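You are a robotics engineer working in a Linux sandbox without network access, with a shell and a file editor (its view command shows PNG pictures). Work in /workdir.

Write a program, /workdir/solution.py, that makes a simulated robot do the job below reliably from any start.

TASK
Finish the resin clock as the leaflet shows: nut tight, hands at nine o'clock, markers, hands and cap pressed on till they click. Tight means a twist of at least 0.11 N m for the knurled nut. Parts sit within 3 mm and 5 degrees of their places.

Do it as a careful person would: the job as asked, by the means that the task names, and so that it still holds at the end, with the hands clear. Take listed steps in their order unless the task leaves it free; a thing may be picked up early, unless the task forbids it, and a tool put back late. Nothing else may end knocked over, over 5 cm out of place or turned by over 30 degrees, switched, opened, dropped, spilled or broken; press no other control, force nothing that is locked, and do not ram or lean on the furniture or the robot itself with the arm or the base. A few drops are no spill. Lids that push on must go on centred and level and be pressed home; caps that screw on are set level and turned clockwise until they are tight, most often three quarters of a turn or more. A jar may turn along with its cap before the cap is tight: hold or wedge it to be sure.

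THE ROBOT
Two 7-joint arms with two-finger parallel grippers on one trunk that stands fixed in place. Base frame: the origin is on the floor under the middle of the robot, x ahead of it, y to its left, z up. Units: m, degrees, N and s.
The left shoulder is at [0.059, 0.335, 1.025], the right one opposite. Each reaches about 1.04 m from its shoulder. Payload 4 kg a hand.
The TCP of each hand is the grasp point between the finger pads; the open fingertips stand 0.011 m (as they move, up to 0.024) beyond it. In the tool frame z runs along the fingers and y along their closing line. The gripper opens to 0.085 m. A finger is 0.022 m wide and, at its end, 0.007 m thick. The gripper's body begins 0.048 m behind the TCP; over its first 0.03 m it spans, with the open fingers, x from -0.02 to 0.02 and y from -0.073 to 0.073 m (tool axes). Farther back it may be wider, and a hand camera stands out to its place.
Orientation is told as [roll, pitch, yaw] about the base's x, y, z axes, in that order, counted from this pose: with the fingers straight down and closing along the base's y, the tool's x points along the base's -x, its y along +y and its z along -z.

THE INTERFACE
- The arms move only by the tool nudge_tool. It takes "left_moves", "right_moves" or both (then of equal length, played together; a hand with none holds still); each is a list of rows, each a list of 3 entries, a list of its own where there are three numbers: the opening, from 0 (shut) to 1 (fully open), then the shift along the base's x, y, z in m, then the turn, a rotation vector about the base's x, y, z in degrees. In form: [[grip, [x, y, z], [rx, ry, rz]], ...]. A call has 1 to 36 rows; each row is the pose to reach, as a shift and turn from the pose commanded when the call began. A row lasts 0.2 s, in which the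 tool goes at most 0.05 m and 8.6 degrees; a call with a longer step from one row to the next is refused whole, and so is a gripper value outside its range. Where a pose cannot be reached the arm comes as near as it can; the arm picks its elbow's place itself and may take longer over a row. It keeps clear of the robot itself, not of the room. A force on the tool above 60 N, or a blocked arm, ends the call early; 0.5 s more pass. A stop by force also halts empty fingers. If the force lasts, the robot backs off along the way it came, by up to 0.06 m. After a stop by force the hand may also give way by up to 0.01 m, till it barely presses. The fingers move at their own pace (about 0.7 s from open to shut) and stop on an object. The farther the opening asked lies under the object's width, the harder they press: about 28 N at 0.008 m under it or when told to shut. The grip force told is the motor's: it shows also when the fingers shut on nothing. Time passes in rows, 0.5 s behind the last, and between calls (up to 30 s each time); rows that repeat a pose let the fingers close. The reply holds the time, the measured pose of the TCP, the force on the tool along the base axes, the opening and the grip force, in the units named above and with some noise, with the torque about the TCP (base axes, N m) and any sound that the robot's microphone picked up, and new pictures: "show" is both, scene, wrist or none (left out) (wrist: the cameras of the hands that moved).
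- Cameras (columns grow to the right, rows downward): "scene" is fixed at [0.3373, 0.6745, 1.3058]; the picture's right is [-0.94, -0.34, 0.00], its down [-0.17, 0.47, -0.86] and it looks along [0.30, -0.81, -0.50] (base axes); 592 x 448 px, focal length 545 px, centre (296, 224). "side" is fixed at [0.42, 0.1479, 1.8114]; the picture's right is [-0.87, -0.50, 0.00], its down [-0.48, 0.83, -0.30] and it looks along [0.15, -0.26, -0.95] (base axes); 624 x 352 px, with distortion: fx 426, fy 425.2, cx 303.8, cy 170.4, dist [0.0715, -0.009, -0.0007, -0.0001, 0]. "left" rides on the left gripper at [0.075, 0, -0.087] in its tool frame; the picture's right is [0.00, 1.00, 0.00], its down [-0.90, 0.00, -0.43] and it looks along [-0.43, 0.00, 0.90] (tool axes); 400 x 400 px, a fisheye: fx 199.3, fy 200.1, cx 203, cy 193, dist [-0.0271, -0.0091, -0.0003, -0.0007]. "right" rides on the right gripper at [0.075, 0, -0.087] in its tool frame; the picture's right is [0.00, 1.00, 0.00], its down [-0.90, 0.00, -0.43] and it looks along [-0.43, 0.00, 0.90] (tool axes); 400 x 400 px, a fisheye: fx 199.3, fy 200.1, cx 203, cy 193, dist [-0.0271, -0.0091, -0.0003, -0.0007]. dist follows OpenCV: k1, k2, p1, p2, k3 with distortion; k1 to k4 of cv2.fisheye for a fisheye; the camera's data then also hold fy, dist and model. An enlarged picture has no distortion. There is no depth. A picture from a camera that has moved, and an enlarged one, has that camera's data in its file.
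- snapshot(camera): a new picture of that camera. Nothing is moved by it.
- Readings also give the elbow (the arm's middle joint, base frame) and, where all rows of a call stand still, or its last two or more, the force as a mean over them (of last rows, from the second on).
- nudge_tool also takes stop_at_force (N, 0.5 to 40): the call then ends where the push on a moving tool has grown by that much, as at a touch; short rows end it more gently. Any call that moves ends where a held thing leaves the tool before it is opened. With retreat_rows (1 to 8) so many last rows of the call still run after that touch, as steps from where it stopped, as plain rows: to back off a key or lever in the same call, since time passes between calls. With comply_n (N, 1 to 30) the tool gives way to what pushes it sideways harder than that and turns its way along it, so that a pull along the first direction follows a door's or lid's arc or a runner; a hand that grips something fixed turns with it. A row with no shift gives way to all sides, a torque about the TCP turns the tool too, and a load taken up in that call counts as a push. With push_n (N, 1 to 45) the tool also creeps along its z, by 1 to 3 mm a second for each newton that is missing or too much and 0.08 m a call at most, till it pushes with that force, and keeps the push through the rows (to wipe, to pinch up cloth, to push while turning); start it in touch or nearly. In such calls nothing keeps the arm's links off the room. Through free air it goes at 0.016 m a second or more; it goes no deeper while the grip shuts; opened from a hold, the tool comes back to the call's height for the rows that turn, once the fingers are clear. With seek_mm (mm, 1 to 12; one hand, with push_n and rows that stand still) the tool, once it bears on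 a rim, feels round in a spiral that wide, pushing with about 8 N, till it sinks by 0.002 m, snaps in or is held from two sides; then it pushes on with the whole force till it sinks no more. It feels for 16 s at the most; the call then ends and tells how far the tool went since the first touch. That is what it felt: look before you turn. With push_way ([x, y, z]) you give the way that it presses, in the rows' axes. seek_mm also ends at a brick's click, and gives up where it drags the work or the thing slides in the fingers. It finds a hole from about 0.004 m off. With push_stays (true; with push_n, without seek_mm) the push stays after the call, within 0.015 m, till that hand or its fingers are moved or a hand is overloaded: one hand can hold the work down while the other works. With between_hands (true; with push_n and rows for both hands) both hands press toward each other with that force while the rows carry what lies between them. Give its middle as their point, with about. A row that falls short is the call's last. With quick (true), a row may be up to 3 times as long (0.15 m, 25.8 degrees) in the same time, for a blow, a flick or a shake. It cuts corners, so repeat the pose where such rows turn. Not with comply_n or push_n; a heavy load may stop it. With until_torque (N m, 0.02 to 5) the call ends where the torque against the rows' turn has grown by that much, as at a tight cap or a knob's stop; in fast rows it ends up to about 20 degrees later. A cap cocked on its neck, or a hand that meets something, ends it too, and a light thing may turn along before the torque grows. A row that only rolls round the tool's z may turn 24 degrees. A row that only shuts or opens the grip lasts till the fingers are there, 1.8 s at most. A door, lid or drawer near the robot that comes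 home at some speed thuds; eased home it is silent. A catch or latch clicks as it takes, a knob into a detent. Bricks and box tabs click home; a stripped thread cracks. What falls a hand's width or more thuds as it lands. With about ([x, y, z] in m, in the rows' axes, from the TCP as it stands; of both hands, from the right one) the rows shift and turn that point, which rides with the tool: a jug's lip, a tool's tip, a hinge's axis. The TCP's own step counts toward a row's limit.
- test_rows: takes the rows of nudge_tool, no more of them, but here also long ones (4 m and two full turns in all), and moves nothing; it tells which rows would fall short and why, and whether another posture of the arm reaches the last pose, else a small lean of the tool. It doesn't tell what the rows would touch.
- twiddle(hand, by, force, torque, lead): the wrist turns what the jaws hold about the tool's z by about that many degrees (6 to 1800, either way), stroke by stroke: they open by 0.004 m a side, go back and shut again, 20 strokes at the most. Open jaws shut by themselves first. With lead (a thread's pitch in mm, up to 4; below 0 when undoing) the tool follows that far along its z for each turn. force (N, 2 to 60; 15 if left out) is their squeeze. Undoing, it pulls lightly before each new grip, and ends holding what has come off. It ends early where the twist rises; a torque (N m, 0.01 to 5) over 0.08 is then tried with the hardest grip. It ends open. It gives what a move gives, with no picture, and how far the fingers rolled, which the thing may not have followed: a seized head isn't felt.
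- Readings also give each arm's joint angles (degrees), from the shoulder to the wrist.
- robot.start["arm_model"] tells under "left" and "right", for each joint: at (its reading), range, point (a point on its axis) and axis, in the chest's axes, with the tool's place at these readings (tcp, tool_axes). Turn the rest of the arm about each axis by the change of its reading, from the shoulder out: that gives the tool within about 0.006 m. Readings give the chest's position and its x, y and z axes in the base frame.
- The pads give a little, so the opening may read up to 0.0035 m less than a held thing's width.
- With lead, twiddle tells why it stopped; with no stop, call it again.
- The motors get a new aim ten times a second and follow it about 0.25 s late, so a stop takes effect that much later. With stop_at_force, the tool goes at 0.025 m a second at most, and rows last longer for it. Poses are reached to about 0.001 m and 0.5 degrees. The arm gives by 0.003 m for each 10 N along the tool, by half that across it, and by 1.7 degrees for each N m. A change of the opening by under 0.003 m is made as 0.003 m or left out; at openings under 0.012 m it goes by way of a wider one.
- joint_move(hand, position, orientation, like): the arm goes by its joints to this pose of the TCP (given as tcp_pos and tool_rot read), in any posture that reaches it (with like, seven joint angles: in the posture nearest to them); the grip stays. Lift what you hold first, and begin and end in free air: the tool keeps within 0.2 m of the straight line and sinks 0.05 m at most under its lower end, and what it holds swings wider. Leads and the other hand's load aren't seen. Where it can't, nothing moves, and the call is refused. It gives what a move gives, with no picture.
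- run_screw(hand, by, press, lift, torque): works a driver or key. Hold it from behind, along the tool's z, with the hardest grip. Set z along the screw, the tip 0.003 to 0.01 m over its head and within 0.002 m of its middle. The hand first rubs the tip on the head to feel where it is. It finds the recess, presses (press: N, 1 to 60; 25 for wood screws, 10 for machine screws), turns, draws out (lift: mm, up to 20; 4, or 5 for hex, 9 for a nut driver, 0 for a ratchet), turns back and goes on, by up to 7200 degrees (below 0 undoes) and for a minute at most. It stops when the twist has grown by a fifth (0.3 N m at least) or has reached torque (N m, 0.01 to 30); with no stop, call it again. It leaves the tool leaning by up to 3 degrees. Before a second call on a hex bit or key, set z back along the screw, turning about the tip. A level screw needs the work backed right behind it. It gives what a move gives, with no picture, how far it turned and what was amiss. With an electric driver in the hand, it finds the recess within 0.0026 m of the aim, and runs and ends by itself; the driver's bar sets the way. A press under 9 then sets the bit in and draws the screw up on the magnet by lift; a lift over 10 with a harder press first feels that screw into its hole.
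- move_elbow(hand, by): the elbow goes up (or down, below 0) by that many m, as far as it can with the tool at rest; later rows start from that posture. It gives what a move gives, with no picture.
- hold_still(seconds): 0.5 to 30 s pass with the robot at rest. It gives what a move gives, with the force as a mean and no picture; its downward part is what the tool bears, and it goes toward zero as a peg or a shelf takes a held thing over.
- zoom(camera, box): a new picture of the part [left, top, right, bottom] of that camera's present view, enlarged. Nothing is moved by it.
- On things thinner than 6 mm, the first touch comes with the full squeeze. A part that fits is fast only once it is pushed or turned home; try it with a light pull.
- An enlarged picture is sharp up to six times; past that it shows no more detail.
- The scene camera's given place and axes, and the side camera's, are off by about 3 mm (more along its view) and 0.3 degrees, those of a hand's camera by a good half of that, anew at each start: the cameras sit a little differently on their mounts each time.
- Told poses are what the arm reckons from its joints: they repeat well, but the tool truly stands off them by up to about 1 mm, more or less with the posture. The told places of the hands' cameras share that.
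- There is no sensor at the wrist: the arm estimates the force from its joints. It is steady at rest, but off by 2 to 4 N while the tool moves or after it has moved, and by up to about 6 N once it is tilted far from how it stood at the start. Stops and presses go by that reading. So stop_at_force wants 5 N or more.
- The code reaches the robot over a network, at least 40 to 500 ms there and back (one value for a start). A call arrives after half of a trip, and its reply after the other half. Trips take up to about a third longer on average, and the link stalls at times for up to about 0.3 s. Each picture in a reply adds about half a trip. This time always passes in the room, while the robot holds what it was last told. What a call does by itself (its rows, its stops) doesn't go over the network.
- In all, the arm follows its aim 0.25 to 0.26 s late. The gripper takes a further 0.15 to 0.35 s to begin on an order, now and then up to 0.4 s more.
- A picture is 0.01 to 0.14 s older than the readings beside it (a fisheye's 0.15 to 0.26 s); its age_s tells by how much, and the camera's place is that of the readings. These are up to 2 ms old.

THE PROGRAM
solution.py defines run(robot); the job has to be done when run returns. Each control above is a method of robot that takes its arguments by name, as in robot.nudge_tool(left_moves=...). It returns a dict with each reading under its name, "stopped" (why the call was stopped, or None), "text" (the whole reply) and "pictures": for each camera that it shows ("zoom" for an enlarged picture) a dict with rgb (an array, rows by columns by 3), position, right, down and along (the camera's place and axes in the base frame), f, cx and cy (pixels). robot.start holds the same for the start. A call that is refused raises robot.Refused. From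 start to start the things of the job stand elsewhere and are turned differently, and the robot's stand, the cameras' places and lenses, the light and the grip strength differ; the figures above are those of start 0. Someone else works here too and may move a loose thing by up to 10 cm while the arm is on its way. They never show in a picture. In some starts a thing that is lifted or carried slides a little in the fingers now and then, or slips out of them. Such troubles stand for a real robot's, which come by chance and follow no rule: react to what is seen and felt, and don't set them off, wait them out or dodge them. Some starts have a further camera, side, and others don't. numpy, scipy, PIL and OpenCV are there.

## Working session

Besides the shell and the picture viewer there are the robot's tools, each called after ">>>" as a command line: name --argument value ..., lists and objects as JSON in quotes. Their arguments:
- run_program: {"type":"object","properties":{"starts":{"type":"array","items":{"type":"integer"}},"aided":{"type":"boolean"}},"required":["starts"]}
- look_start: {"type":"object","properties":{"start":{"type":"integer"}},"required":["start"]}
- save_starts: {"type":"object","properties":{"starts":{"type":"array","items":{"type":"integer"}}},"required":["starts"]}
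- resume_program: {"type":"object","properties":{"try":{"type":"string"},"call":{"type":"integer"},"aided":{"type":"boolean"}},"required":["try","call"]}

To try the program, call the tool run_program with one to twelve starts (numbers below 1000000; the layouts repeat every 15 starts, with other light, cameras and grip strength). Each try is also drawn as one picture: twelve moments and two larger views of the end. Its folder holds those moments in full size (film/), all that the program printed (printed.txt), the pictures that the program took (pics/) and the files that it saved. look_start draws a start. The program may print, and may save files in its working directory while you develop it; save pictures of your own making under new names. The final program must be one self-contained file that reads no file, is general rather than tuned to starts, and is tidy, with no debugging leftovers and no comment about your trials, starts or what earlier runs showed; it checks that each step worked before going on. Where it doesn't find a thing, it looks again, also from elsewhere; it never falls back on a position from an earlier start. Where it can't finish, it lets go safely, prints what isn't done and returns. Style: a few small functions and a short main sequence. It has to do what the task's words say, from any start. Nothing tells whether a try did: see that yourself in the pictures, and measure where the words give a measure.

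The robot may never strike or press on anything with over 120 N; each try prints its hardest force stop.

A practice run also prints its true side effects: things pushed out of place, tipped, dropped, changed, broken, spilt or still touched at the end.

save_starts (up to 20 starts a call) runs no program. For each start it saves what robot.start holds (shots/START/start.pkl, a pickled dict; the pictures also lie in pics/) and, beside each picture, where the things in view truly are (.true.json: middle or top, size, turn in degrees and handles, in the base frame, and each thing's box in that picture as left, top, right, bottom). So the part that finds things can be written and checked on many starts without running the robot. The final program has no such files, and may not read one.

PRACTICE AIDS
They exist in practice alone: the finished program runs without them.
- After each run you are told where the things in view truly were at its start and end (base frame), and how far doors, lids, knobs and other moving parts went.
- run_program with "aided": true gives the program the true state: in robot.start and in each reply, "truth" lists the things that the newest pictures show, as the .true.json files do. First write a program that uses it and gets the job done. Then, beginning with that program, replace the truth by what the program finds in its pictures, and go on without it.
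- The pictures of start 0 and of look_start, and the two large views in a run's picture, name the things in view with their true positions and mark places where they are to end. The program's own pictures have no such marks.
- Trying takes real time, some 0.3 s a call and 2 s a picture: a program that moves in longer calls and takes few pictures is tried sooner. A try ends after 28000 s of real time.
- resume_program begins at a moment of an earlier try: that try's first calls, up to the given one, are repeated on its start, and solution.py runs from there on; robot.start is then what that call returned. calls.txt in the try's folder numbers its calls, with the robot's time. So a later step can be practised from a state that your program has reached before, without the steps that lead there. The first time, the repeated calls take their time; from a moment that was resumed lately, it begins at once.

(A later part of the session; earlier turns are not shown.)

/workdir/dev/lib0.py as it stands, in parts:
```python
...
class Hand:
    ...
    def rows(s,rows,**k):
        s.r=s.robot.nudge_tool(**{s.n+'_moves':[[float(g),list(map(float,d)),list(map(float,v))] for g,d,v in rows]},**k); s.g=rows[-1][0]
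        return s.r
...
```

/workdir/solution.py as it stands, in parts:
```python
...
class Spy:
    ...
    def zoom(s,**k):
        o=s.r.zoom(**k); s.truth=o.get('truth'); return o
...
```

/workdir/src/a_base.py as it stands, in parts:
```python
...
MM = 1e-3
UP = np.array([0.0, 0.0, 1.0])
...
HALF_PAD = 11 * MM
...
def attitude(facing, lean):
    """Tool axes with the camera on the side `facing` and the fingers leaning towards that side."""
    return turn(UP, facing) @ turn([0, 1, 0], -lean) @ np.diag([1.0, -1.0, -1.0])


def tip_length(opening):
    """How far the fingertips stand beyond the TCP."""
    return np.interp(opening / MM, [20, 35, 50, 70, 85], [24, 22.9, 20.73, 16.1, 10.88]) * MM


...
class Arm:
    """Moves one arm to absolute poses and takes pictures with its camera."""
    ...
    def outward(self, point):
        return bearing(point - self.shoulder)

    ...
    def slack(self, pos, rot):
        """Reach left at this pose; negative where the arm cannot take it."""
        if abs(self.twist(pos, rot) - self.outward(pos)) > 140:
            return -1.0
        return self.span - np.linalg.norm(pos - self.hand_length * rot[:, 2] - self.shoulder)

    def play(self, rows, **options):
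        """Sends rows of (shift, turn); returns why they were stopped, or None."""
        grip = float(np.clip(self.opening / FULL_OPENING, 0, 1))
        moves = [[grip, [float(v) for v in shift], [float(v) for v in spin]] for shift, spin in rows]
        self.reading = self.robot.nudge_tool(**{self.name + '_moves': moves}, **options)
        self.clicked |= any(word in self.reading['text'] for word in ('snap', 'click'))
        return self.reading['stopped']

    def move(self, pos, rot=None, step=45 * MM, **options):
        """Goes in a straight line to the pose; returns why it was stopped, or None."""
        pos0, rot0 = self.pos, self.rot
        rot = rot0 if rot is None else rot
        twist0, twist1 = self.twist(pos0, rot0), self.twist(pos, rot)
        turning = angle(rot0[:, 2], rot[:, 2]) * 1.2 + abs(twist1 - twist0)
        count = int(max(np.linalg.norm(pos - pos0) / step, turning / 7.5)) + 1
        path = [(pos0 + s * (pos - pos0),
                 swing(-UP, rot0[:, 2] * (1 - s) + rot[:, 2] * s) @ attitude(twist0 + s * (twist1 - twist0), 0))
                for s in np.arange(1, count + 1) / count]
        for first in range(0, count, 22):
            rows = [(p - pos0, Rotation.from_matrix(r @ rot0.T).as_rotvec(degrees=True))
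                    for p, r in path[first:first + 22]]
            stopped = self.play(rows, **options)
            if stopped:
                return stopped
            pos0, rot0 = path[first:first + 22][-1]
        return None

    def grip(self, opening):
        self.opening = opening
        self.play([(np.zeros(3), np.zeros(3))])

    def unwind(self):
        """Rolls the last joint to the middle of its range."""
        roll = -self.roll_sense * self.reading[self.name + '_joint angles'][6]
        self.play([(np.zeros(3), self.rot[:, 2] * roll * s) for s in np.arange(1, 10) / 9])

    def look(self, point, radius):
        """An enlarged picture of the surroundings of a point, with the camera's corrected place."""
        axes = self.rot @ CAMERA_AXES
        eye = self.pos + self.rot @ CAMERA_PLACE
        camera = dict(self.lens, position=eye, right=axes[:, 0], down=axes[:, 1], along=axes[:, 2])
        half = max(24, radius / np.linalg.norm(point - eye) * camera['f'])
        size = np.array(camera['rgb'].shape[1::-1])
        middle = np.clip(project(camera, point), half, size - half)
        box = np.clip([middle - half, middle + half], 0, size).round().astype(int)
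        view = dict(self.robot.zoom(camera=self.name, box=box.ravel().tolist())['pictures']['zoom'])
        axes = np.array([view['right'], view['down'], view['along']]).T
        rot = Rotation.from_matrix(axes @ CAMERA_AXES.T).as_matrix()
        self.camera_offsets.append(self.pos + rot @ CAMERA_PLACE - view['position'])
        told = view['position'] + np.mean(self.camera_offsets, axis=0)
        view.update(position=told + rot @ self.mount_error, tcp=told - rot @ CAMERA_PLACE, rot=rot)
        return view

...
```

```bash
cd /workdir && cat src/b_vision.py
```

```text
# ---------------------------------------------------------------- shapes of the kit, in mm

# cylinders: (radius, bottom, top, rounding); rims: (x, y, z, radius, facing); blade: half of a flat outline
Shape = namedtuple('Shape', 'cylinders rims blade colour', defaults=((), (), None))
HOLES = {hour: (*(108 * heading(-30 * hour))[:2], 0, 3 if hour % 3 else 4, 1) for hour in range(1, 13)}
SHAPES = {
    'brass marker': Shape([(10, 0, 12, 2), (4, -8, 0, 0)], colour='brass'),
    'white marker': Shape([(7, 0, 11, 2), (2.8, -7.7, 0, 0)], colour='white'),
    'centre disc': Shape([(21, 0, 5, 0.5)], [(0, 0, 5, 4.5, 1)], colour='white'),
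    'washer': Shape([(12.5, 0, 2, 0.3)], [(0, 0, 2, 4.7, 1)]),
    'nut': Shape([(10.2, 0, 8, 0.5)], [(0, 0, 8, 4.5, 1), (0, 0, 0, 4.5, -1)], colour='brass'),
    'hour hand': Shape([(9, 0, 7, 0.5)], [(0, 0, 7, 2.9, 1)], [(-21.5, 7), (0, 7), (53, 5.5), (65.5, 0)], 'red'),
    'minute hand': Shape([(9, 0, 7, 0.5)], [(0, 0, 7, 2, 1)], [(-21, 5), (0, 5), (83, 4.2), (95.5, 0)], 'red'),
    'cap': Shape([(7.5, 0, 8.5, 0)], colour='brass'),
    'dial': Shape([], [(0, 0, 0, 130, 1), *HOLES.values()]),
    'board': Shape([], [], [(-165, 400), (165, 400), (165, 0)]),
    'rack': Shape([], [], [(-95, 12), (95, 12), (95, 0)]),
}
SHAFT = [(4, 0, 13.5, 0), (2.7, 15.5, 23, 0.8), (1.8, 23, 30.5, 0.6), (1.2, 30.5, 35.5, 0.6)]
BLADE_THICKNESS = 2.5


def arc(radius, start, end):
    count = int(np.clip((end - start) * radius, 2, 120))
    turns = start + (np.arange(count) + 0.5) * (end - start) / count
    return np.c_[np.cos(turns), np.sin(turns), 0 * turns]


def outline(shape, pos, rot, eye):
    """Points on the edges that are seen from `eye`, and their outward normals across the line of sight."""
    eye = rot.T @ (eye - pos) / MM
    azimuth, distance = np.arctan2(eye[1], eye[0]), np.hypot(eye[0], eye[1])
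    points, normals = [], []

    def add(line, tangent, outside, rounding=0):
        normal = np.cross(tangent, eye - line)
        normal *= np.sign(np.sum(normal * outside, 1, keepdims=True)) / np.linalg.norm(normal, axis=1, keepdims=True)
        points.append(line + rounding * normal)
        normals.append(normal)

    for radius, bottom, top, rounding in shape.cylinders:
        graze = np.arccos(min(1, radius / distance))
        for level, blunt, facing in ((top, rounding, 1), (bottom, 0, -1)):
            far_side = (eye[2] - level) * facing > 0
            ring = arc(radius, *azimuth + np.array([graze, 2 * np.pi - graze] if far_side else [-graze, graze]))
            add(ring * (radius - blunt) + UP * (level - facing * blunt), np.cross(UP, ring), ring + facing * UP, blunt)
        count = round((top - rounding - bottom) * distance / np.linalg.norm(eye))
        for flank in (azimuth + graze, azimuth - graze) if count else ():
            out = heading(np.degrees(flank))
            add(radius * out + np.outer(bottom + (np.arange(count) + 0.5) * (top - rounding - bottom) / count, UP), UP, out)
    for *middle, radius, facing in shape.rims:
        if (eye[2] - middle[2]) * facing > 0.2 * distance:
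            ring = arc(radius, 0, 2 * np.pi)
            add(middle + ring * radius, np.cross(UP, ring), ring)
    corners = np.array([(x, y, 0) for x, y in shape.blade] + [(x, -y, 0) for x, y in shape.blade[-2::-1]])
    for start, end in zip(corners, np.roll(corners, -1, 0)):
        out = np.cross(UP, end - start)
        line = np.linspace(start, end, int(np.linalg.norm(end - start) / 2) + 2)[1:-1]
        add(line + UP * BLADE_THICKNESS * (bool(shape.cylinders) and out @ (eye - start) < 0), end - start, out)

    points, normals = np.vstack(points), np.vstack(normals)
    sight = (eye - points) / np.linalg.norm(eye - points, axis=1, keepdims=True)
    rays = (points + 0.2 * normals)[:, None] + sight[:, None] * np.arange(0.4, 30, 0.7)[:, None]
    spread, level = np.hypot(rays[..., 0], rays[..., 1]), rays[..., 2]
    seen = np.ones(len(points), bool)
    for radius, bottom, top, rounding in shape.cylinders:
        seen &= ~((spread < radius - 0.3 * rounding) & (level > bottom) & (level < top - 0.5 * rounding)).any(1)
    return pos + points[seen] @ rot.T * MM, normals[seen] @ rot.T


# ---------------------------------------------------------------- matching shapes to pictures

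def sample(image, pixels, border=cv2.BORDER_REPLICATE):
    return cv2.remap(image, pixels.astype(np.float32), None, cv2.INTER_LINEAR, borderMode=border)


def tones(view):
    """Log brightness, warmth and greenness; their steps do not depend on the exposure."""
    if 'tones' not in view:
        red, green, blue = cv2.split(np.log(cv2.GaussianBlur(view['rgb'].astype(np.float32), (0, 0), 1) + 20))
        view['tones'] = np.dstack([(red + green + blue) / 3, 1.5 * (red - blue), 1.5 * green - 0.75 * (red + blue)])
    return view['tones']


def edge_maps(view, blur):
    """How clearly an edge runs through each pixel, for eight directions."""
    if ('edges', blur) not in view:
        smooth = cv2.GaussianBlur(tones(view), (0, 0), blur)
        across, down = np.gradient(smooth, axis=(1, 0))
        slopes = np.array([np.linalg.norm(across * np.cos(a) + down * np.sin(a), axis=2) * blur
                           for a in np.arange(8) * np.pi / 8])
        sharp = np.maximum(slopes - np.roll(slopes, 4, 0), 0)
        view['edges', blur] = np.pad(sharp / (sharp + 0.025), ((0, 0), (1, 1), (1, 1)))
    return view['edges', blur]


def search(shape, views, pos, rot, span, step):
    """Slides the shape over a level grid; returns the best edge support (0 to 1) and its place."""
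    ticks = np.arange(-round(span / step), round(span / step) + 1) * step
    shifts = np.stack(np.meshgrid(ticks, ticks, [0.0]), -1).reshape(-1, 3)
    support = 0
    for view in views:
        points, normals = outline(shape, pos, rot, view['position'])
        towards = project(view, points + normals * step) - project(view, points)
        maps = edge_maps(view, max(1, round(0.5 * np.median(np.linalg.norm(towards, axis=1)))))
        direction = np.round(np.arctan2(towards[:, 1], towards[:, 0]) * 8 / np.pi).astype(int) % 8
        pixels = np.clip(project(view, points + shifts[:, None]) + 1.5, 0, np.array(maps.shape[:0:-1]) - 1).astype(int)
        support += maps[direction, pixels[..., 1], pixels[..., 0]].mean(1) / len(views)
    return support.max(), pos + shifts[support.argmax()]


def edge_offsets(view, points, normals, reach):
    """Distance along each normal to the clearest edge within reach, and a weight for it."""
    steps = np.linspace(-reach, reach, 41)
    pixels = project(view, points[:, None] + normals[:, None] * steps[:, None])
    profile = sample(tones(view), pixels)
    pitch = np.linalg.norm(pixels[:, -1] - pixels[:, 0], axis=1, keepdims=True) / 40
    slope, steps = np.linalg.norm(profile[:, 2:] - profile[:, :-2], axis=2) / (2 * pitch), steps[1:-1]
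    best = (slope * np.exp(-(steps / reach) ** 2)).argmax(1)[:, None]
    peak = np.take_along_axis(slope, best, 1)
    mass = np.maximum(slope - 0.6 * peak, 0) * (abs(np.arange(39) - best) * pitch < 3)
    inside = ((pixels[:, 20] > 2) & (pixels[:, 20] < np.array(view['rgb'].shape[1::-1]) - 3)).all(1)
    return mass @ steps / (mass.sum(1) + 1e-9), inside * peak[:, 0] ** 2 / (peak[:, 0] ** 2 + 0.02 ** 2)


def solve(slopes, offsets, weights, reach, stiffness, drift):
    """Least squares that disregards stray edges and is drawn back to the first guess."""
    change = np.zeros(slopes.shape[1])
    for _ in range(4):
        weighted = slopes.T * weights / (1 + ((offsets - slopes @ change) / (0.25 * reach)) ** 2)
        change = np.linalg.solve(weighted @ slopes + np.diag(stiffness), weighted @ offsets - stiffness * drift)
    return change


def refine(shape, views, pos, rot, leeway, reaches=(1.5, 1, 1, 0.7, 0.7)):
    """Fits the pose to the edges. Leeway: mm along and degrees about x, y, z. Returns (match, pos, rot)."""
    stiffness = (0.3 * MM / np.r_[np.array(leeway[:3]) * MM, np.radians(leeway[3:])]) ** 2
    drift = np.zeros(6)
    for reach in np.array(reaches) * MM:
        place, axes, rows = pos + drift[:3], Rotation.from_rotvec(drift[3:]).as_matrix() @ rot, []
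        for view in views:
            points, normals = outline(shape, place, axes, view['position'])
            rows.append(np.c_[(normals, np.cross(points - place, normals), *edge_offsets(view, points, normals, reach))])
        slopes, offsets, weights = np.split(np.vstack(rows), [6, 7], 1)
        change = solve(slopes, offsets[:, 0], weights[:, 0], reach, stiffness, drift)
        drift += change
    match = np.mean(weights[:, 0] * np.exp(-((offsets[:, 0] - slopes @ change) / (0.35 * MM)) ** 2))
    return match, pos + drift[:3], Rotation.from_rotvec(drift[3:]).as_matrix() @ rot


def finger_outline(view, opening):
    """Edges of the two pads as this hand's camera sees them: points and normals."""
    lines = []
    for side in (1, -1):
        y, tip = side * opening / 2 / MM, tip_length(opening) / MM
        lines += [([x, y, tip], [1, 0, 0]) for x in np.arange(-7.5, 6.5)]
        lines += [([-11.55, y, tip - back], [0, 0, 1]) for back in np.arange(4, 12)]
        lines += [([9.95, y + side * out, tip - 1.7], [0, 1, 0]) for out in np.arange(0.7, 6, 0.35)]
    points, tangents = np.array(lines).transpose(1, 0, 2) @ view['rot'].T
    points = view['tcp'] + points * MM
    normals = np.cross(tangents, view['position'] - points)
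    return points, normals / np.linalg.norm(normals, axis=1, keepdims=True)


def mount_error(pictures):
    """The camera's offset on its mount, from (view, opening) pairs that show the fingertips."""
    error = np.zeros(3)
    for reach in np.array([5, 4, 3, 1.5, 0.7, 0.5]) * MM:
        rows = []
        for view, opening in pictures:
            view = dict(view, position=view['position'] + view['rot'] @ error, tones=tones(view))
            points, normals = finger_outline(view, opening)
            rows.append(np.c_[(-normals @ view['rot'], *edge_offsets(view, points, normals, reach))])
        slopes, offsets, weights = np.split(np.vstack(rows), [3, 4], 1)
        error += solve(slopes, offsets[:, 0], weights[:, 0], reach, np.full(3, 1e-3), error)
    return error
```

```bash
cd /workdir && cat src/c_find.py; cat dev/u2.py; cat dev/t.py; cat dev/e.py
```

```text
# ---------------------------------------------------------------- finding things in pictures

TABLE, STAND, RACK, DIAL = -12 * MM, 8 * MM, 12 * MM, 22 * MM   # levels above the board


class Part:
    """A loose part: its kind, the middle of its seating face and its axes."""

    def __init__(self, kind, pos, rot, match=0.0):
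        self.kind, self.pos, self.rot, self.match = kind, pos, rot, match
        self.shape = SHAPES[kind]
        self.radius, _, self.height = np.array(self.shape.cylinders[0][:3]) * MM

    @property
    def axis(self):
        return self.rot[:, 2]

    @property
    def middle(self):
        return self.pos + self.axis * self.height / 2

    @property
    def upright(self):
        return self.axis[2] > 0.9

    def skin(self):
        """Points on its surface."""
        rings = [arc(r, 0, 2 * np.pi)[::2] * r + UP * z for r, bottom, top, _ in self.shape.cylinders
                 for z in (bottom, (bottom + top) / 2, top)]
        for side in (1, -1) if self.shape.blade else ():
            lengths, widths = np.array(self.shape.blade).T
            along = np.arange(lengths[0], lengths[-1], 2)
            rings.append(np.c_[along, side * np.interp(along, lengths, widths), 0 * along + BLADE_THICKNESS])
        return self.pos + np.vstack(rings) @ self.rot.T * MM


def level_grid(middle, span, step):
    ticks = np.arange(-span, span, step)
    return middle + np.stack(np.meshgrid(ticks, ticks, [0.0], indexing='ij'), -1)[:, :, 0]


def from_above(view, grid):
    """The picture's tones laid flat on the grid, and where the picture covers it."""
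    pixels = project(view, grid)
    covered = ((pixels > 1) & (pixels < np.array(view['rgb'].shape[1::-1]) - 2)).all(-1)
    return sample(tones(view), pixels), covered & ((grid - view['position']) @ view['along'] > 0)


def sea_middle(views):
    """The middle of the dial's blue paint, taken from the first picture that shows it."""
    grid = level_grid(np.array([0.7, 0, BENCH - TABLE + DIAL]), 0.6, 4 * MM)
    for view in views:
        flat, covered = from_above(view, grid)
        flat -= np.median(flat[covered], 0)
        sea = covered & (flat[..., 1] < -0.9)
        cover = cv2.blur(sea.astype(np.float32), (45, 45))
        if cover.max() > 0.3:
            densest = grid[np.unravel_index(cover.argmax(), cover.shape)]
            return grid[sea & (np.linalg.norm(grid - densest, axis=2) < 0.16)].mean(0)
    return None


def fit_dial(views, sea):
    """The dial's middle and axes, with x towards twelve, which lies in the sea."""
    rim = Shape([], SHAPES['dial'].rims[:1])
    found = [search(rim, views, sea + UP * rise, np.eye(3), 80 * MM, 4 * MM) for rise in np.arange(-40, 41, 8) * MM]
    pos = max(found, key=lambda hit: hit[0])[1]
    pos = refine(rim, views, pos, np.eye(3), (9, 9, 9, 0.01, 0.01, 0.01), (5, 4, 3, 2))[1]
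    grid = level_grid(pos, 0.13, 2 * MM)
    face = np.linalg.norm(grid - pos, axis=2) < 0.125
    blue = sum(from_above(view, grid)[0][face, 1] < -0.3 for view in views)
    turns = [turn(UP, bearing(blue @ (grid[face] - pos)) + extra) for extra in np.arange(-40, 40, 0.6)]
    holes = Shape([], list(HOLES.values()))
    rot = max(turns, key=lambda axes: search(holes, views, pos, axes, 2 * MM, 1 * MM)[0])
    return refine(SHAPES['dial'], views, pos, rot, (9, 9, 9, 0.01, 0.01, 2), (2, 1.5, 1))


def find_racks(views, grid, on_board):
    """Poses of the long black bars on the board."""
    votes, seen = np.zeros(grid.shape[:2]), np.zeros(grid.shape[:2])
    for view in views:
        flat, covered = from_above(view, grid)
        covered &= on_board & (np.linalg.norm((grid - view['position'])[..., :2], axis=2) < 0.17)
        if covered.any():
            wood = np.percentile(flat[covered], 70, axis=0)
            votes += covered & (flat[..., 0] < wood[0] - 0.4) & (flat[..., 1] < wood[1] - 0.4) & (flat[..., 1] > -0.5)
            seen += covered
    dark = cv2.morphologyEx((votes > 0.5 * seen).astype(np.uint8), cv2.MORPH_CLOSE, np.ones((5, 5)))
    count, labels = cv2.connectedComponents(dark)
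    racks = []
    for points in (grid[labels == label] for label in range(1, count)):
        spread, axes = np.linalg.eigh(np.cov(points.T)) if len(points) > 400 else (np.zeros(3), None)
        if spread[2] > 0.04 ** 2 > 16 * spread[1]:
            rot = turn(UP, bearing(axes[:, 2]))
            pos = search(SHAPES['rack'], views, points.mean(0), rot, 20 * MM, 1 * MM)[1]
            racks.append(refine(SHAPES['rack'], views, pos, rot, (3, 3, 0.1, 0.01, 0.01, 3), (3, 2, 1.5, 1))[1:])
    return racks


def blobs(view, middle, span):
    """Small patches that are whiter, more golden or redder than their surroundings: (strength, colour, place)."""
    grid = level_grid(middle, span + 40 * MM, MM)
    flat, covered = from_above(view, grid)
    bright, warm, green = cv2.split(cv2.medianBlur(flat, 5))
    inside = (abs(grid - middle).max(2) < span) & (cv2.erode(covered.astype(np.uint8), np.ones((15, 15))) > 0)
    found = []
    for colour, tone, length in (('white', bright - 0.35 * warm - 0.2 * green, 55), ('brass', 0.6 * (warm + green), 35),
                                 ('red', -0.6 * green, 0)):
        ground = np.full_like(tone, -9 if length else 0.1)
        for direction in range(0, 180, 10) if length else ():
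            ends = np.round(length // 2 * (1 + np.outer([1, -1], heading(direction)[:2]))).astype(int)
            line = cv2.line(np.zeros((length, length), np.uint8), *map(tuple, ends), 1)
            line |= line[::-1, ::-1]
            ground = np.maximum(ground, cv2.morphologyEx(tone, cv2.MORPH_OPEN, line))
        strength = cv2.GaussianBlur(cv2.medianBlur(np.maximum(tone - ground, 0), 5), (0, 0), 4)
        peaks = (strength == cv2.dilate(strength, np.ones((15, 15)))) & (strength > 0.03) & inside
        found += [(level, colour, place) for level, place in zip(strength[peaks], grid[peaks])]
    return found


def resting_poses(kind):
    """The ways in which a part can rest: (axes, height of its seating face above the ground)."""
    radius, _, height, _ = SHAPES[kind].cylinders[0]
    poses = [(np.eye(3), -SHAPES[kind].cylinders[-1][1] * MM)]
    if 'marker' in kind:
        poses.append((turn([1, 0, 0], 180), height * MM))
    if 'marker' in kind or kind == 'nut':
        poses += [(turn(UP, way) @ turn([0, 1, 0], 90), radius * MM) for way in range(0, 180 if kind == 'nut' else 360, 15)]
    return poses


def guesses(kind, place, levels):
    """Poses to try for a part whose middle is near `place`; levels are the grounds there, by name."""
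    poses = [(rot, level + rise) for rot, rise in resting_poses(kind) for name, level in levels.items() if name != 'rack']
    if 'marker' in kind:
        poses += [(np.eye(3), levels[name]) for name in ('rack', 'dial') if name in levels]
    elif kind in ('centre disc', 'washer') and 'board' in levels:
        poses.append((np.eye(3), levels['board'] + STAND))
    half = SHAPES[kind].cylinders[0][2] / 2 * MM
    return [(np.r_[(place - rot[:, 2] * half)[:2], height], rot) for rot, height in poses]


def hand_guesses(kind, views, place, levels):
    """Poses to try for a clock hand, from the red patch at `place`."""
    grid = level_grid(place, 0.11, MM)
    red = np.mean([from_above(view, grid)[0][..., 2] < -0.25 for view in views], 0) > 0.4
    labels = cv2.connectedComponents(red.astype(np.uint8))[1]
    if not red.any():
        return []
    points = grid[labels == labels[red][np.linalg.norm(grid[red] - place, axis=1).argmin()]]
    along = bearing(np.linalg.eigh(np.cov(points.T) + 1e-9 * np.eye(3))[1][:, 2]) if len(points) > 50 else 0
    shift = (SHAPES[kind].blade[0][0] + SHAPES[kind].blade[-1][0]) * 0.4 * MM
    return [(np.r_[(points.mean(0) - heading(way) * shift)[:2], level + rise], turn(UP, way))
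            for way in (along, along + 180) for level in levels.values() for rise in (0, STAND)]


def has_colour(part, views):
    """Whether the part's middle shows the colour of its kind."""
    ring = part.middle + arc(4, 0, 2 * np.pi) * part.radius * 0.7
    warmth = np.median([sample(tones(view), project(view, ring[None]))[0, :, 1] for view in views])
    return {'white': warmth < 0.8, 'brass': warmth > 0.6}.get(part.shape.colour, True)


def identify(views, place, kinds, levels, span=9 * MM):
    """The part of one of these kinds that explains the pictures best, or None."""
    fits = []
    for kind in kinds:
        shape = SHAPES[kind]
        tried = hand_guesses(kind, views, place, levels) if shape.blade else guesses(kind, place, levels)
        found = [(*search(shape, views, pos, rot, span + shape.cylinders[0][0] * MM / 3, MM), rot) for pos, rot in tried]
        for _, pos, rot in sorted(found, key=lambda hit: -hit[0])[:4]:
            spin = 8 if shape.blade or abs(rot[2, 2]) < 0.5 else 0.01
            match, pos, rot = refine(shape, views, pos, rot, (3, 3, 1, 1, 1, spin))
            fits.append(Part(kind, pos, rot, match))
    fits = [part for part in fits if has_colour(part, views)]
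    return fits

import sys,pickle,glob,time
from PIL import Image
G=globals()
for f in sorted(glob.glob('/workdir/src/*.py')): exec(compile(open(f).read(),f,'exec'),G)
STARTS=[106,107,108,110,111,112,114,115,116,118]
def data(s): return pickle.load(open(f'/workdir/runs/012_start{s}/out.pkl','rb'))
def save(im,f='/workdir/pics/a.png'): Image.fromarray(np.clip(im,0,255).astype(np.uint8)).save(f)
def sheet(ims,cols,size=None):
    if size: ims=[cv2.resize(i,None,fx=size/max(i.shape[:2]),fy=size/max(i.shape[:2]),interpolation=cv2.INTER_AREA) for i in ims]
    h=max(i.shape[0] for i in ims);w=max(i.shape[1] for i in ims);W=np.zeros((h*-(-len(ims)//cols),w*cols,3),np.uint8)
    for k,i in enumerate(ims): W[k//cols*h:k//cols*h+i.shape[0],k%cols*w:k%cols*w+i.shape[1]]=i
    save(W)
def label(im,t):
    im=np.ascontiguousarray(im);cv2.putText(im,str(t),(4,18),0,0.6,(255,0,255),2);return im
def cal(s):
    d=data(s)
    for h in 'lr':
        e=mount_error([(v,v['w']) for k,v in d.items() if k[:2]==h+'f']);d[h+'err']=e
        for k,v in d.items():
            if k[0]==h and isinstance(v,dict): v['position']=v['position']+v['rot']@e
    return d
def draw(v,shape,pos,rot,z=1):
    im=cv2.resize(v['rgb'],None,fx=z,fy=z,interpolation=cv2.INTER_CUBIC)
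    for u in (project(v,outline(shape,pos,rot,v['position'])[0])+0.5)*z-0.5: cv2.circle(im,tuple(int(round(k)) for k in u),1 if z>1 else 0,(0,255,0),-1)
    return im
YC={0:-.13,1:-.13,2:-.13,3:.02,4:-.08,5:-.08,6:-.18,7:-.18,8:-.13,9:-.08,10:-.13,11:-.13,12:-.08,13:-.13,14:.02}
np.set_printoptions(suppress=True,linewidth=170,precision=2)
def truths(d):
    T={}
    for t in d['start']['truth']: T[t['name'],tuple(t['centre'])]=t
    return list(T.values())
exec(open('/workdir/dev/u2.py').read())
from multiprocessing import Pool
def lev(p,yc):
    L={}
    for q in [p+o for o in([0,0,0],[.012,0,0],[-.012,0,0],[0,.012,0],[0,-.012,0])]:
        y=q[1]-yc
        if 0.55<q[0]<0.88 and abs(y)<0.4:
            if 0.185<abs(y)<0.375 and (abs(q[0]-0.63)<0.012 or y>0 and abs(q[0]-0.695)<0.012):L['rack']=0.763
            L['board']=0.751
        else:L['table']=0.739
    return L
def cls(p): return p.kind[:7]+('U' if p.axis[2]>.7 else 'D' if p.axis[2]<-.7 else 'L')+'%d'%round((p.middle[2]-0.74)*250)
def job(s):
    d=cal(s);yc=YC[s%15];T=truths(d);out=[];rng=np.random.default_rng(s)
    for k in d:
        if k[1:2]=='p' and k.endswith('_0'):
            V=[d[k],d[k[:-1]+'1']];aim=V[0]['aim']
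            t=[t for t in T if np.allclose(t['centre'],aim)];name=t[0]['name'] if t else 'minute hand' if aim[0]<0.8 else 'cap'
            if name=='cap':
                b=max([b for b in blobs(V[0],aim,0.04) if b[1]=='brass'],default=None,key=lambda b:b[0])
                if not b:continue
                aim=b[2]
            kinds=['hour hand','minute hand'] if 'hand' in name else ['white marker','centre disc','washer'] if name[0]=='w' or 'disc' in name else ['brass marker','nut','washer','cap']
            t0=time.time();F=identify(V,aim+np.r_[rng.uniform(-.004,.004,2),0],kinds,lev(aim,yc));F.sort(key=lambda p:-p.match)
            if not F: print(s,k,name,'none');continue
            o=[p for p in F if cls(p)[:8]!=cls(F[0])[:8] or abs(p.pos[2]-F[0].pos[2])>0.004 or angle(p.axis,F[0].axis)>25 or angle(p.rot[:,0],F[0].rot[:,0])>90 and p.shape.blade]
            p=F[0];c=p.pos+p.axis*(p.height+p.shape.cylinders[-1][1]*MM)/2
            out.append((s,k,name,t[0]['tilt'] if t else 0,cls(p),p.match,(c-aim)*1000,o and cls(o[0]),o[0].match if o else 0,time.time()-t0,draw(V[0],p.shape,p.pos,p.rot),draw(V[1],p.shape,p.pos,p.rot)))
    return out
if __name__=='__main__':
    R=sum(Pool(2).map(job,STARTS),[]);pickle.dump(R,open('/tmp/R.pkl','wb'));ims=[]
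    for n in sorted({r[2] for r in R}):
        for st in 'UDL':
            Q=[r for r in R if r[2]==n and ('U' if r[3]<20 else 'D' if r[3]>160 else 'L')==st]
            if Q: print(n,st,len(Q),'match min %.2f med %.2f'%(min(r[5] for r in Q),np.median([r[5] for r in Q])),'margin %.2f'%min(r[5]-r[8] for r in Q),'err',np.median([r[6] for r in Q],0),np.std([r[6] for r in Q],0),{r[4][:-1] for r in Q},'%.1fs'%np.mean([r[9] for r in Q]))
    for r in sorted(R,key=lambda r:r[5]-r[8])[:12]: print(r[:5],round(r[5],2),r[6],r[7],round(r[8],2));ims+=[label(r[10],r[:2]),label(r[11],r[4])]
    sheet(ims,6,300)
import pickle
def log(*a):
    with open('log.txt','a') as f: print(*a,file=f)
class Spy:
    def __init__(s,r): s.r=r; s.truth=None
    def __getattr__(s,k): return getattr(s.r,k)
    def zoom(s,**k):
        o=s.r.zoom(**k); s.truth=o.get('truth'); return o
def run(robot):
    robot=Spy(robot)
    L,R=Arm(robot,'left'),Arm(robot,'right');out={'start':{k:robot.start[k] for k in('pictures','truth')}}
    T=robot.start['truth']
    disc=[t for t in T if t['name']=='centre disc']
    yc=disc[0]['centre'][1]-0.21 if disc else -0.13;C=np.array([0.73,yc,0.774])
    def keep(k,v): v['truth']=robot.truth;out[k]=v
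    for H in(L,R): H.move(np.array([0.45,H.side*0.42,1.05]));H.unwind()
    for H in(L,R):
        n=H.name[0];sg=H.side
        H.move(*H.perch(C+[-0.04,sg*0.0,0.3]));keep(n+'dial0',H.look(C,0.14))
        H.move(*H.perch(C+[-0.02,sg*0.03,0.19]))
        for w in(0.085,0.05,0.016):
            H.grip(w);H.reading=robot.hold_still(seconds=0.5)
            for j,y in enumerate([-1,1] if w>0.03 else [0]):
                v=H.look(H.pos+H.rot@[0,y*w/2,0.012],0.022);v['w']=H.width;keep(n+'f%d_%d'%(w*1000,j),v)
        H.grip(0.085);H.move(*H.perch(C+[-0.05,sg*0.14,0.28]));keep(n+'dial1',H.look(C,0.14))
        for i,(x,y) in enumerate([(-0.14,0.1),(0.05,0.1),(0.05,0.28),(-0.14,0.28),(-0.14,0.46),(0.05,0.46)]):
            H.move(*H.perch(C+[x-0.02,sg*y,0.30]));keep(n+'tile%d'%i,H.look(C+[x,sg*y,-0.02],0.115))
        P=[np.array(t['centre']) for t in T if (t['centre'][1]-yc)*sg>0]
        if sg<0: P+=[C+[0.04,-0.255,-0.01],C+[0.112,-0.168,-0.015]]
        P.sort(key=lambda p:-sg*p[1])
        for i,p in enumerate(P):
            for j,s in enumerate((-1,1) if i%2 else (1,-1)):
                st=H.move(*H.perch(np.r_[p[:2],0.96]+s*0.075*heading(H.outward(p)+90)))
                if st: log(n,i,j,st)
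                v=H.look(p,0.036 if not(sg<0 and 0.7<p[0]<0.78) else 0.07);v['aim']=p;keep(n+'p%d_%d'%(i,j),v)
        H.move(np.array([0.45,H.side*0.42,1.05]),attitude(0,0))
    pickle.dump(out,open('out.pkl','wb'))
```

View /workdir/start0/pics/000_side.png

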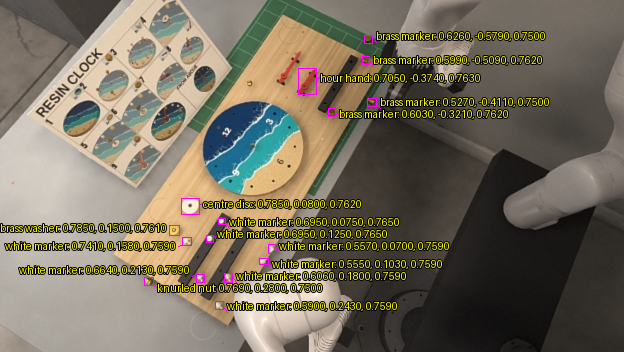

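```bash
cd /workdir && cat dev/lay.py; python3 dev/lay.py 0 1 2 3 4 5 6 7 8 9 10 11 12 14; ls runs | head -50; ls shots; ls pics
```

```text
import json,glob,sys
for s in map(int,sys.argv[1:]):
    th={}
    for f in glob.glob(f'/workdir/shots/{s}/pics/*.true.json'):
        for t in json.load(open(f))['things']: th[(t['name'],tuple(t['centre']))]=t
    if not th: print(s,'none');continue
    yc=[k[1][1] for k in th if k[0]=='centre disc'][0]-0.21
    print(s,'yc %.2f'%yc,' '.join('%s(%d,%d,%d %s%s)'%(k[0][0],k[1][0]*1000,round((k[1][1]-yc)*1000),k[1][2]*1000-740,'U' if t['tilt']<20 else 'D' if t['tilt']>160 else 'L',int(t['yaw']) if 20<=t['tilt']<=160 else '') for k,t in sorted(th.items()) if k[0] in('brass marker','white marker','knurled nut')))
0 yc -0.13 b(527,-281,10 L78) b(599,-379,22 U) b(603,-191,22 U) b(626,-449,10 U) k(769,410,10 L-3) w(555,233,19 L-16) w(557,200,19 L84) w(590,373,19 L70) w(606,310,19 L42) w(664,343,19 L54) w(695,205,25 U) w(695,255,25 U) w(741,288,19 L72)
1 yc -0.13 b(562,-249,22 U) b(563,-189,22 U) b(589,-321,22 U) b(641,-423,10 L177) k(765,342,16 U) w(583,223,19 L23) w(630,355,25 U) w(650,181,19 L63) w(657,323,19 L-137) w(695,205,25 U) w(716,239,19 L68) w(723,366,19 L-154) w(747,289,19 L-8)
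2 yc -0.13 b(506,-238,10 D) b(575,-195,22 U) b(578,-311,22 U) b(591,-361,22 U) k(745,323,16 U) w(562,245,19 L155) w(574,425,7 L129) w(584,188,19 L-162) w(630,305,25 U) w(661,414,9 D) w(695,205,25 U) w(695,305,25 U) w(722,275,19 L170)
3 yc 0.02 b(574,-168,22 U) b(589,-371,22 U) b(601,-257,22 U) b(655,-422,10 U) k(789,423,4 D) w(536,215,9 D) w(564,282,19 L-54) w(591,238,19 L-52) w(606,378,19 L-102) w(654,411,7 L46) w(695,205,25 U) w(695,255,25 U) w(737,274,19 L-168)
4 yc -0.08 b(533,-316,10 L91) b(568,-226,22 U) b(582,-283,22 U) b(655,-176,22 U) k(785,345,16 U) w(542,217,9 D) w(584,284,19 L8) w(598,321,19 L-22) w(665,171,19 L31) w(695,205,25 U) w(695,305,25 U) w(721,251,19 L-63) w(725,358,19 L57)
5 yc -0.08 b(531,-159,10 U) b(563,-418,10 L-176) b(604,-197,22 U) b(653,-303,22 U) k(751,470,4 U) w(572,208,19 L-66) w(592,274,19 L-117) w(610,425,9 D) w(660,320,19 L0) w(695,205,25 U) w(695,255,25 U) w(749,322,19 L2) w(759,385,19 L101)
6 yc -0.18 b(557,-251,22 U) b(560,-368,22 U) b(568,-129,22 U) b(573,-323,22 U) k(757,376,16 U) w(535,136,9 D) w(580,383,19 L100) w(604,293,19 L-94) w(656,220,19 L-69) w(665,302,19 L-61) w(673,243,19 L98) w(695,205,25 U) w(695,355,25 U)
7 yc -0.18 b(507,-178,10 D) b(515,-245,10 D) b(580,-447,10 D) b(586,-302,22 U) k(780,394,16 U) w(556,294,19 L-71) w(563,357,19 L-9) w(615,155,19 L8) w(630,255,25 U) w(661,226,19 L112) w(695,205,25 U) w(730,350,19 L-26) w(739,293,19 L-136)
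8 yc -0.13 b(567,-236,22 U) b(580,-193,22 U) b(590,-321,22 U) b(630,-305,26 U) k(785,371,16 U) w(577,330,19 L84) w(580,367,19 L36) w(604,184,19 L16) w(649,261,19 L-10) w(670,449,9 D) w(695,205,25 U) w(720,263,19 L108) w(723,312,19 L-168)
9 yc -0.08 b(553,-373,22 U) b(553,-261,22 U) b(560,-336,22 U) b(607,-163,22 U) k(784,373,16 U) w(521,160,7 L139) w(540,232,10 D) w(625,419,7 L-136) w(630,305,25 U) w(660,233,19 L-14) w(669,397,19 L-169) w(695,205,25 U) w(727,284,19 L-90)
10 yc -0.13 b(560,-153,22 U) b(575,-285,22 U) b(590,-249,22 U) b(660,-351,22 L-78) k(732,346,16 U) w(563,279,19 L78) w(569,145,19 L-159) w(656,237,19 L-74) w(660,360,19 L135) w(695,205,25 U) w(695,255,25 U) w(695,355,25 U) w(722,309,19 L-76)
11 yc -0.13 b(554,-169,22 U) b(583,-265,22 U) b(589,-437,10 D) b(630,-305,26 U) k(736,343,16 U) w(534,243,7 L-83) w(540,321,9 D) w(594,204,19 L160) w(654,323,19 L19) w(657,446,9 D) w(695,205,25 U) w(695,255,25 U) w(695,305,25 U)
12 yc -0.08 b(591,-234,22 U) b(593,-277,22 U) b(629,-166,22 L2) b(633,-386,22 U) k(686,441,4 U) w(577,321,19 L-99) w(599,236,19 L-44) w(610,153,19 L-69) w(630,305,25 U) w(657,243,19 L-49) w(695,205,25 U) w(695,305,25 U) w(744,322,19 L-126)
14 yc 0.02 b(556,-325,22 U) b(575,-217,22 U) b(581,-396,22 U) b(606,-272,22 U) k(734,324,16 U) w(536,144,7 L-173) w(579,284,19 L-57) w(616,426,9 D) w(630,305,25 U) w(671,372,19 L-117) w(695,205,25 U) w(695,255,25 U) w(695,305,25 U)
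002_start1
003_start0
004_start0
005_start0
005_start3
006_start0
007_start0
008_start0
009_start0
009_start4
009_start8
009_start9
010_start1
011_start105
012_start106
012_start107
012_start108
012_start110
012_start111
012_start112
012_start114
012_start115
012_start116
012_start118
0
1
10
11
12
13
14
2
3
4
5
6
7
8
9
a.png
all_scene.png
all_side.png
b.png
```

```bash
cd /workdir && python3 - <<'E'
import re
s=open('src/a_base.py').read()
s=s.replace("""            stopped = self.play(rows, **options)
            if stopped:""","""            stopped = self.play(rows + rows[-1:] * 2, **options)
            if stopped:""")
s=s.replace("""        view = dict(self.robot.zoom(camera=self.name, box=box.ravel().tolist())['pictures']['zoom'])
""","""        self.reading = self.robot.zoom(camera=self.name, box=box.ravel().tolist())
        view = dict(self.reading['pictures']['zoom'])
""")
open('src/a_base.py','w').write(s)
E
cat > dev/x.py <<'E'

import pickle
def log(*a):
    with open('log.txt','a') as f: print(*a,file=f)
np.set_printoptions(suppress=True,linewidth=170,precision=1)
OUT={}
class Spy:
    def __init__(s,r): s.r=r; s.truth={t['name']+str(i):t for i,t in enumerate(r.start['truth'])}; s.last=r.start['truth']
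    def __getattr__(s,k):
        f=getattr(s.r,k)
        if not callable(f) or k=='Refused': return f
        def g(**kw):
            o=f(**kw)
            if o.get('pictures'): s.last=o.get('truth')
            return o
        return g
def toe(pos,facing,lean,width,rise):
    rot=attitude(facing,lean);s=np.clip(1.8/max(np.sin(np.radians(lean)),1e-3),3,11)*MM
    return pos+UP*(rise+s*np.sin(np.radians(lean)))-rot@[s-HALF_PAD,0,tip_length(width)],rot
def need(H,pos,lo=0):
    for lean in range(lo,50):
        if H.slack(*toe(pos+UP*0.04,H.outward(pos),lean,0.02,0))>0.012: return lean
def say(H,tag,st=None):
    t=H.reading['text'];ex=[l for l in t.split('\n') if not re.match(r'(t:|left_|right_|chest|truth)',l)]
    log('%-12s'%tag,H.name[0],'t%.0f'%H.reading['t'],'pos',H.pos*1000,'F',H.force,'w%.1f'%(H.width*1000),'Tz%.2f'%H.reading[H.name+'_ft_torque'][2],'|',' '.join(ex)[:260])
def pic(robot,H,key,point,name=None,r=0.04):
    OUT[key]=H.look(point,r)
    for t in robot.last or []:
        if name and name in t['name'] and np.linalg.norm(np.array(t['centre'])-point)<0.05: log('   truth',key,t['name'],np.array(t['centre'])*1000,'tilt',t.get('tilt'),'yaw',t.get('yaw'))
import re
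E
cat > dev/e.py <<'E'
def run(robot):
    robot=Spy(robot)
    try: go(robot)
    finally: pickle.dump(OUT,open('out.pkl','wb'))
def go(robot):
    L,R=Arm(robot,'left'),Arm(robot,'right');T={t['name']:t for t in robot.start['truth']}
    log(T['centre disc'],T['knurled nut'])
    yc=T['centre disc']['centre'][1]-0.21;C=np.array([0.73,yc,0.774])
    for H in(L,R): H.move(np.array([0.45,H.side*0.42,1.05]));H.unwind()
    for name,h,w,rise,seat in(('centre disc',5,42,-2.5,0),('brass washer',2,25,-3.5,5),('knurled nut',8,20.4,1.2,7)):
        P=np.array(T[name]['centre'])-UP*h/2*MM;w*=MM
        lean=max(need(L,P,15),need(L,C,15));log(name,'lean',lean)
        p,r=toe(P,L.outward(P),lean,w,rise*MM);L.opening=w+0.014
        L.move(p+UP*0.07,r);L.move(p-r[:,2]*0.03);pic(robot,L,name+'0',P,name)
        L.move(p,stop_at_force=8);say(L,'down');L.grip(0);say(L,'grip')
        L.move(p+UP*0.075);pic(robot,L,name+'1',P+UP*0.075,name)
        p,r=toe(C,L.outward(C),lean,w,rise*MM)
        L.move(p+UP*0.05,r);say(L,'hover');pic(robot,L,name+'2',C+UP*0.05,name)
        L.move(p+UP*(seat*MM-0.002),stop_at_force=6);say(L,'set');log('   height',(L.pos-p)*1000);pic(robot,L,name+'3',C+UP*0.01,name)
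        L.grip(w+0.012);L.move(L.pos+UP*0.05);pic(robot,L,name+'4',C+UP*0.01,name)
    L.move(np.array([0.45,0.42,1.05]),attitude(0,0))
    H=R if yc<0 else L
    lean=need(H,C-UP*0.02);log('nut lean',lean)
    p,r=toe(C,H.outward(C),lean,0.02,0.0165);H.opening=0.032
    H.move(p+UP*0.06,r);pic(robot,H,'n0',C+UP*0.02,'nut');H.move(p,stop_at_force=8);say(H,'nutdown')
    for i in range(4):
        H.reading=robot.twiddle(hand=H.name,by=900,force=15,torque=0.2,lead=1.25);say(H,'twiddle');log(H.reading['text'][-500:] if i==0 else '')
        pic(robot,H,'n%d'%(i+1),C+UP*0.01,'nut')
    H.move(H.pos+UP*0.06)
E
cat src/*.py dev/x.py dev/e.py > solution.py
```

```text
(no output)
```

>>> run_program --starts '[1]' --aided true

```text
start 1: the program crashed; ended at 37 s after 11 calls; force stops 0; side effects: none; picture: runs/013_start1/film.png
truly, at the start (base frame, m): centre disc middle [0.785, 0.08, 0.762], turned -90.0 degrees; brass washer middle [0.785, 0.15, 0.761], turned -90.0 degrees; brass marker middle [0.641, -0.553, 0.75], turned 177.0 degrees; brass marker middle [0.589, -0.451, 0.762], turned 115.0 degrees; brass marker middle [0.562, -0.379, 0.762], turned -127.0 degrees; brass marker middle [0.563, -0.319, 0.762], turned 143.0 degrees; white marker middle [0.695, 0.075, 0.765], turned -90.0 degrees; white marker middle [0.716, 0.109, 0.759], turned 68.0 degrees; white marker middle [0.747, 0.159, 0.759], turned -8.0 degrees; white marker middle [0.723, 0.236, 0.759], turned -154.0 degrees; white marker middle [0.65, 0.051, 0.759], turned 63.0 degrees; white marker middle [0.583, 0.093, 0.759], turned 23.0 degrees; white marker middle [0.657, 0.193, 0.759], turned -137.0 degrees; white marker middle [0.63, 0.225, 0.765], turned -90.0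 degrees; knurled nut middle [0.765, 0.212, 0.756], turned 146.0 degrees; hour hand middle [0.705, -0.374, 0.763], turned 90.0 degrees
truly, at the end (base frame, m): centre disc middle [0.785, 0.08, 0.762], turned -90.0 degrees; brass washer middle [0.785, 0.15, 0.761], turned -90.0 degrees; brass marker middle [0.641, -0.553, 0.75], turned 177.0 degrees; brass marker middle [0.589, -0.451, 0.762], turned 115.0 degrees; brass marker middle [0.562, -0.379, 0.762], turned -127.0 degrees; brass marker middle [0.563, -0.319, 0.762], turned 143.0 degrees; white marker middle [0.695, 0.075, 0.765], turned -90.0 degrees; white marker middle [0.716, 0.109, 0.759], turned 68.0 degrees; white marker middle [0.747, 0.159, 0.759], turned -8.0 degrees; white marker middle [0.723, 0.236, 0.759], turned -154.0 degrees; white marker middle [0.65, 0.051, 0.759], turned 63.0 degrees; white marker middle [0.583, 0.093, 0.759], turned 23.0 degrees; white marker middle [0.657, 0.193, 0.759], turned -137.0 degrees; white marker middle [0.63, 0.225, 0.765], turned -90.0 degrees; knurled nut middle [0.765, 0.212, 0.756], turned 146.0 degrees; hour hand middle [0.705, -0.374, 0.763], turned 90.0 degrees
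Traceback (most recent call last):
  File "solution.py", line 574, in run
    try: go(robot)
         ~~^^^^^^^
  File "solution.py", line 585, in go
    L.move(p+UP*0.07,r);L.move(p-r[:,2]*0.03);pic(robot,L,name+'0',P,name)
                                              ~~~^^^^^^^^^^^^^^^^^^^^^^^^^
  File "solution.py", line 568, in pic
    OUT[key]=H.look(point,r)
             ~~~~~~^^^^^^^^^
  File "solution.py", line 173, in look
    self.camera_offsets.append(self.pos + rot @ CAMERA_PLACE - view['position'])
                               ^^^^^^^^
  File "solution.py", line 95, in pos
    return np.array(self.reading[self.name + '_tcp_pos'])
                    ~~~~~~~~~~~~^^^^^^^^^^^^^^^^^^^^^^^^
KeyError: 'left_tcp_pos'
```

```bash
cd /workdir && python3 - <<'E'
s=open('src/a_base.py').read()
s=s.replace("""        self.reading = self.robot.zoom(camera=self.name, box=box.ravel().tolist())
        view = dict(self.reading['pictures']['zoom'])
""","""        view = dict(self.robot.zoom(camera=self.name, box=box.ravel().tolist())['pictures']['zoom'])
""").replace("np.mean(self.camera_offsets","np.median(self.camera_offsets")
open('src/a_base.py','w').write(s)
E
cat src/*.py dev/x.py dev/e.py > solution.py; cat dev/show.py
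```

```text
import sys,pickle
from PIL import Image, ImageDraw
f,cols,sz=sys.argv[1],int(sys.argv[2]),int(sys.argv[3])
d=pickle.load(open(f,'rb')); ks=sys.argv[4:] or [k for k in d if isinstance(d[k],dict) and 'rgb' in d[k]]
rows=(len(ks)+cols-1)//cols
W=Image.new('RGB',(cols*sz,rows*sz))
for i,k in enumerate(ks):
    im=Image.fromarray(d[k]['rgb']); s=sz/max(im.size); im=im.resize((int(im.size[0]*s),int(im.size[1]*s)),Image.LANCZOS)
    ImageDraw.Draw(im).text((3,3),str(k),fill=(255,0,255))
    W.paste(im,((i%cols)*sz,(i//cols)*sz))
W.save('/workdir/pics/a.png')
```

>>> run_program --starts '[1]' --aided true

```text
start 1: the program ran to its end; ended at 295 s after 63 calls; force stops 0; side effects: none; picture: runs/014_start1/film.png
truly, at the start (base frame, m): centre disc middle [0.785, 0.08, 0.762], turned -90.0 degrees; brass washer middle [0.785, 0.15, 0.761], turned -90.0 degrees; brass marker middle [0.641, -0.553, 0.75], turned 177.0 degrees; brass marker middle [0.589, -0.451, 0.762], turned 115.0 degrees; brass marker middle [0.562, -0.379, 0.762], turned -127.0 degrees; brass marker middle [0.563, -0.319, 0.762], turned 143.0 degrees; white marker middle [0.695, 0.075, 0.765], turned -90.0 degrees; white marker middle [0.716, 0.109, 0.759], turned 68.0 degrees; white marker middle [0.747, 0.159, 0.759], turned -8.0 degrees; white marker middle [0.723, 0.236, 0.759], turned -154.0 degrees; white marker middle [0.65, 0.051, 0.759], turned 63.0 degrees; white marker middle [0.583, 0.093, 0.759], turned 23.0 degrees; white marker middle [0.657, 0.193, 0.759], turned -137.0 degrees; white marker middle [0.63, 0.225, 0.765], turned -90.0 degrees; knurled nut middle [0.765, 0.212, 0.756], turned 146.0 degrees; hour hand middle [0.705, -0.374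, 0.763], turned 90.0 degrees
truly, at the end (base frame, m): centre disc middle [0.73, -0.13, 0.776], turned -107.0 degrees; brass washer middle [0.73, -0.13, 0.78], turned -107.0 degrees; brass marker middle [0.641, -0.553, 0.75], turned 177.0 degrees; brass marker middle [0.589, -0.451, 0.762], turned 115.0 degrees; brass marker middle [0.562, -0.379, 0.762], turned -127.0 degrees; brass marker middle [0.563, -0.319, 0.762], turned 143.0 degrees; white marker middle [0.695, 0.075, 0.765], turned -90.0 degrees; white marker middle [0.719, 0.108, 0.759], turned -16.0 degrees; white marker middle [0.747, 0.162, 0.759], turned 76.0 degrees; white marker middle [0.724, 0.233, 0.759], turned -70.0 degrees; white marker middle [0.653, 0.05, 0.759], turned -21.0 degrees; white marker middle [0.585, 0.09, 0.759], turned -61.0 degrees; white marker middle [0.659, 0.19, 0.759], turned -53.0 degrees; white marker middle [0.63, 0.225, 0.765], turned -90.0 degrees; knurled nut middle [0.73, -0.13, 0.785], turned 103.0 degrees; hour hand middle [0.705, -0.374, 0.763], turned 90.0 degrees
```

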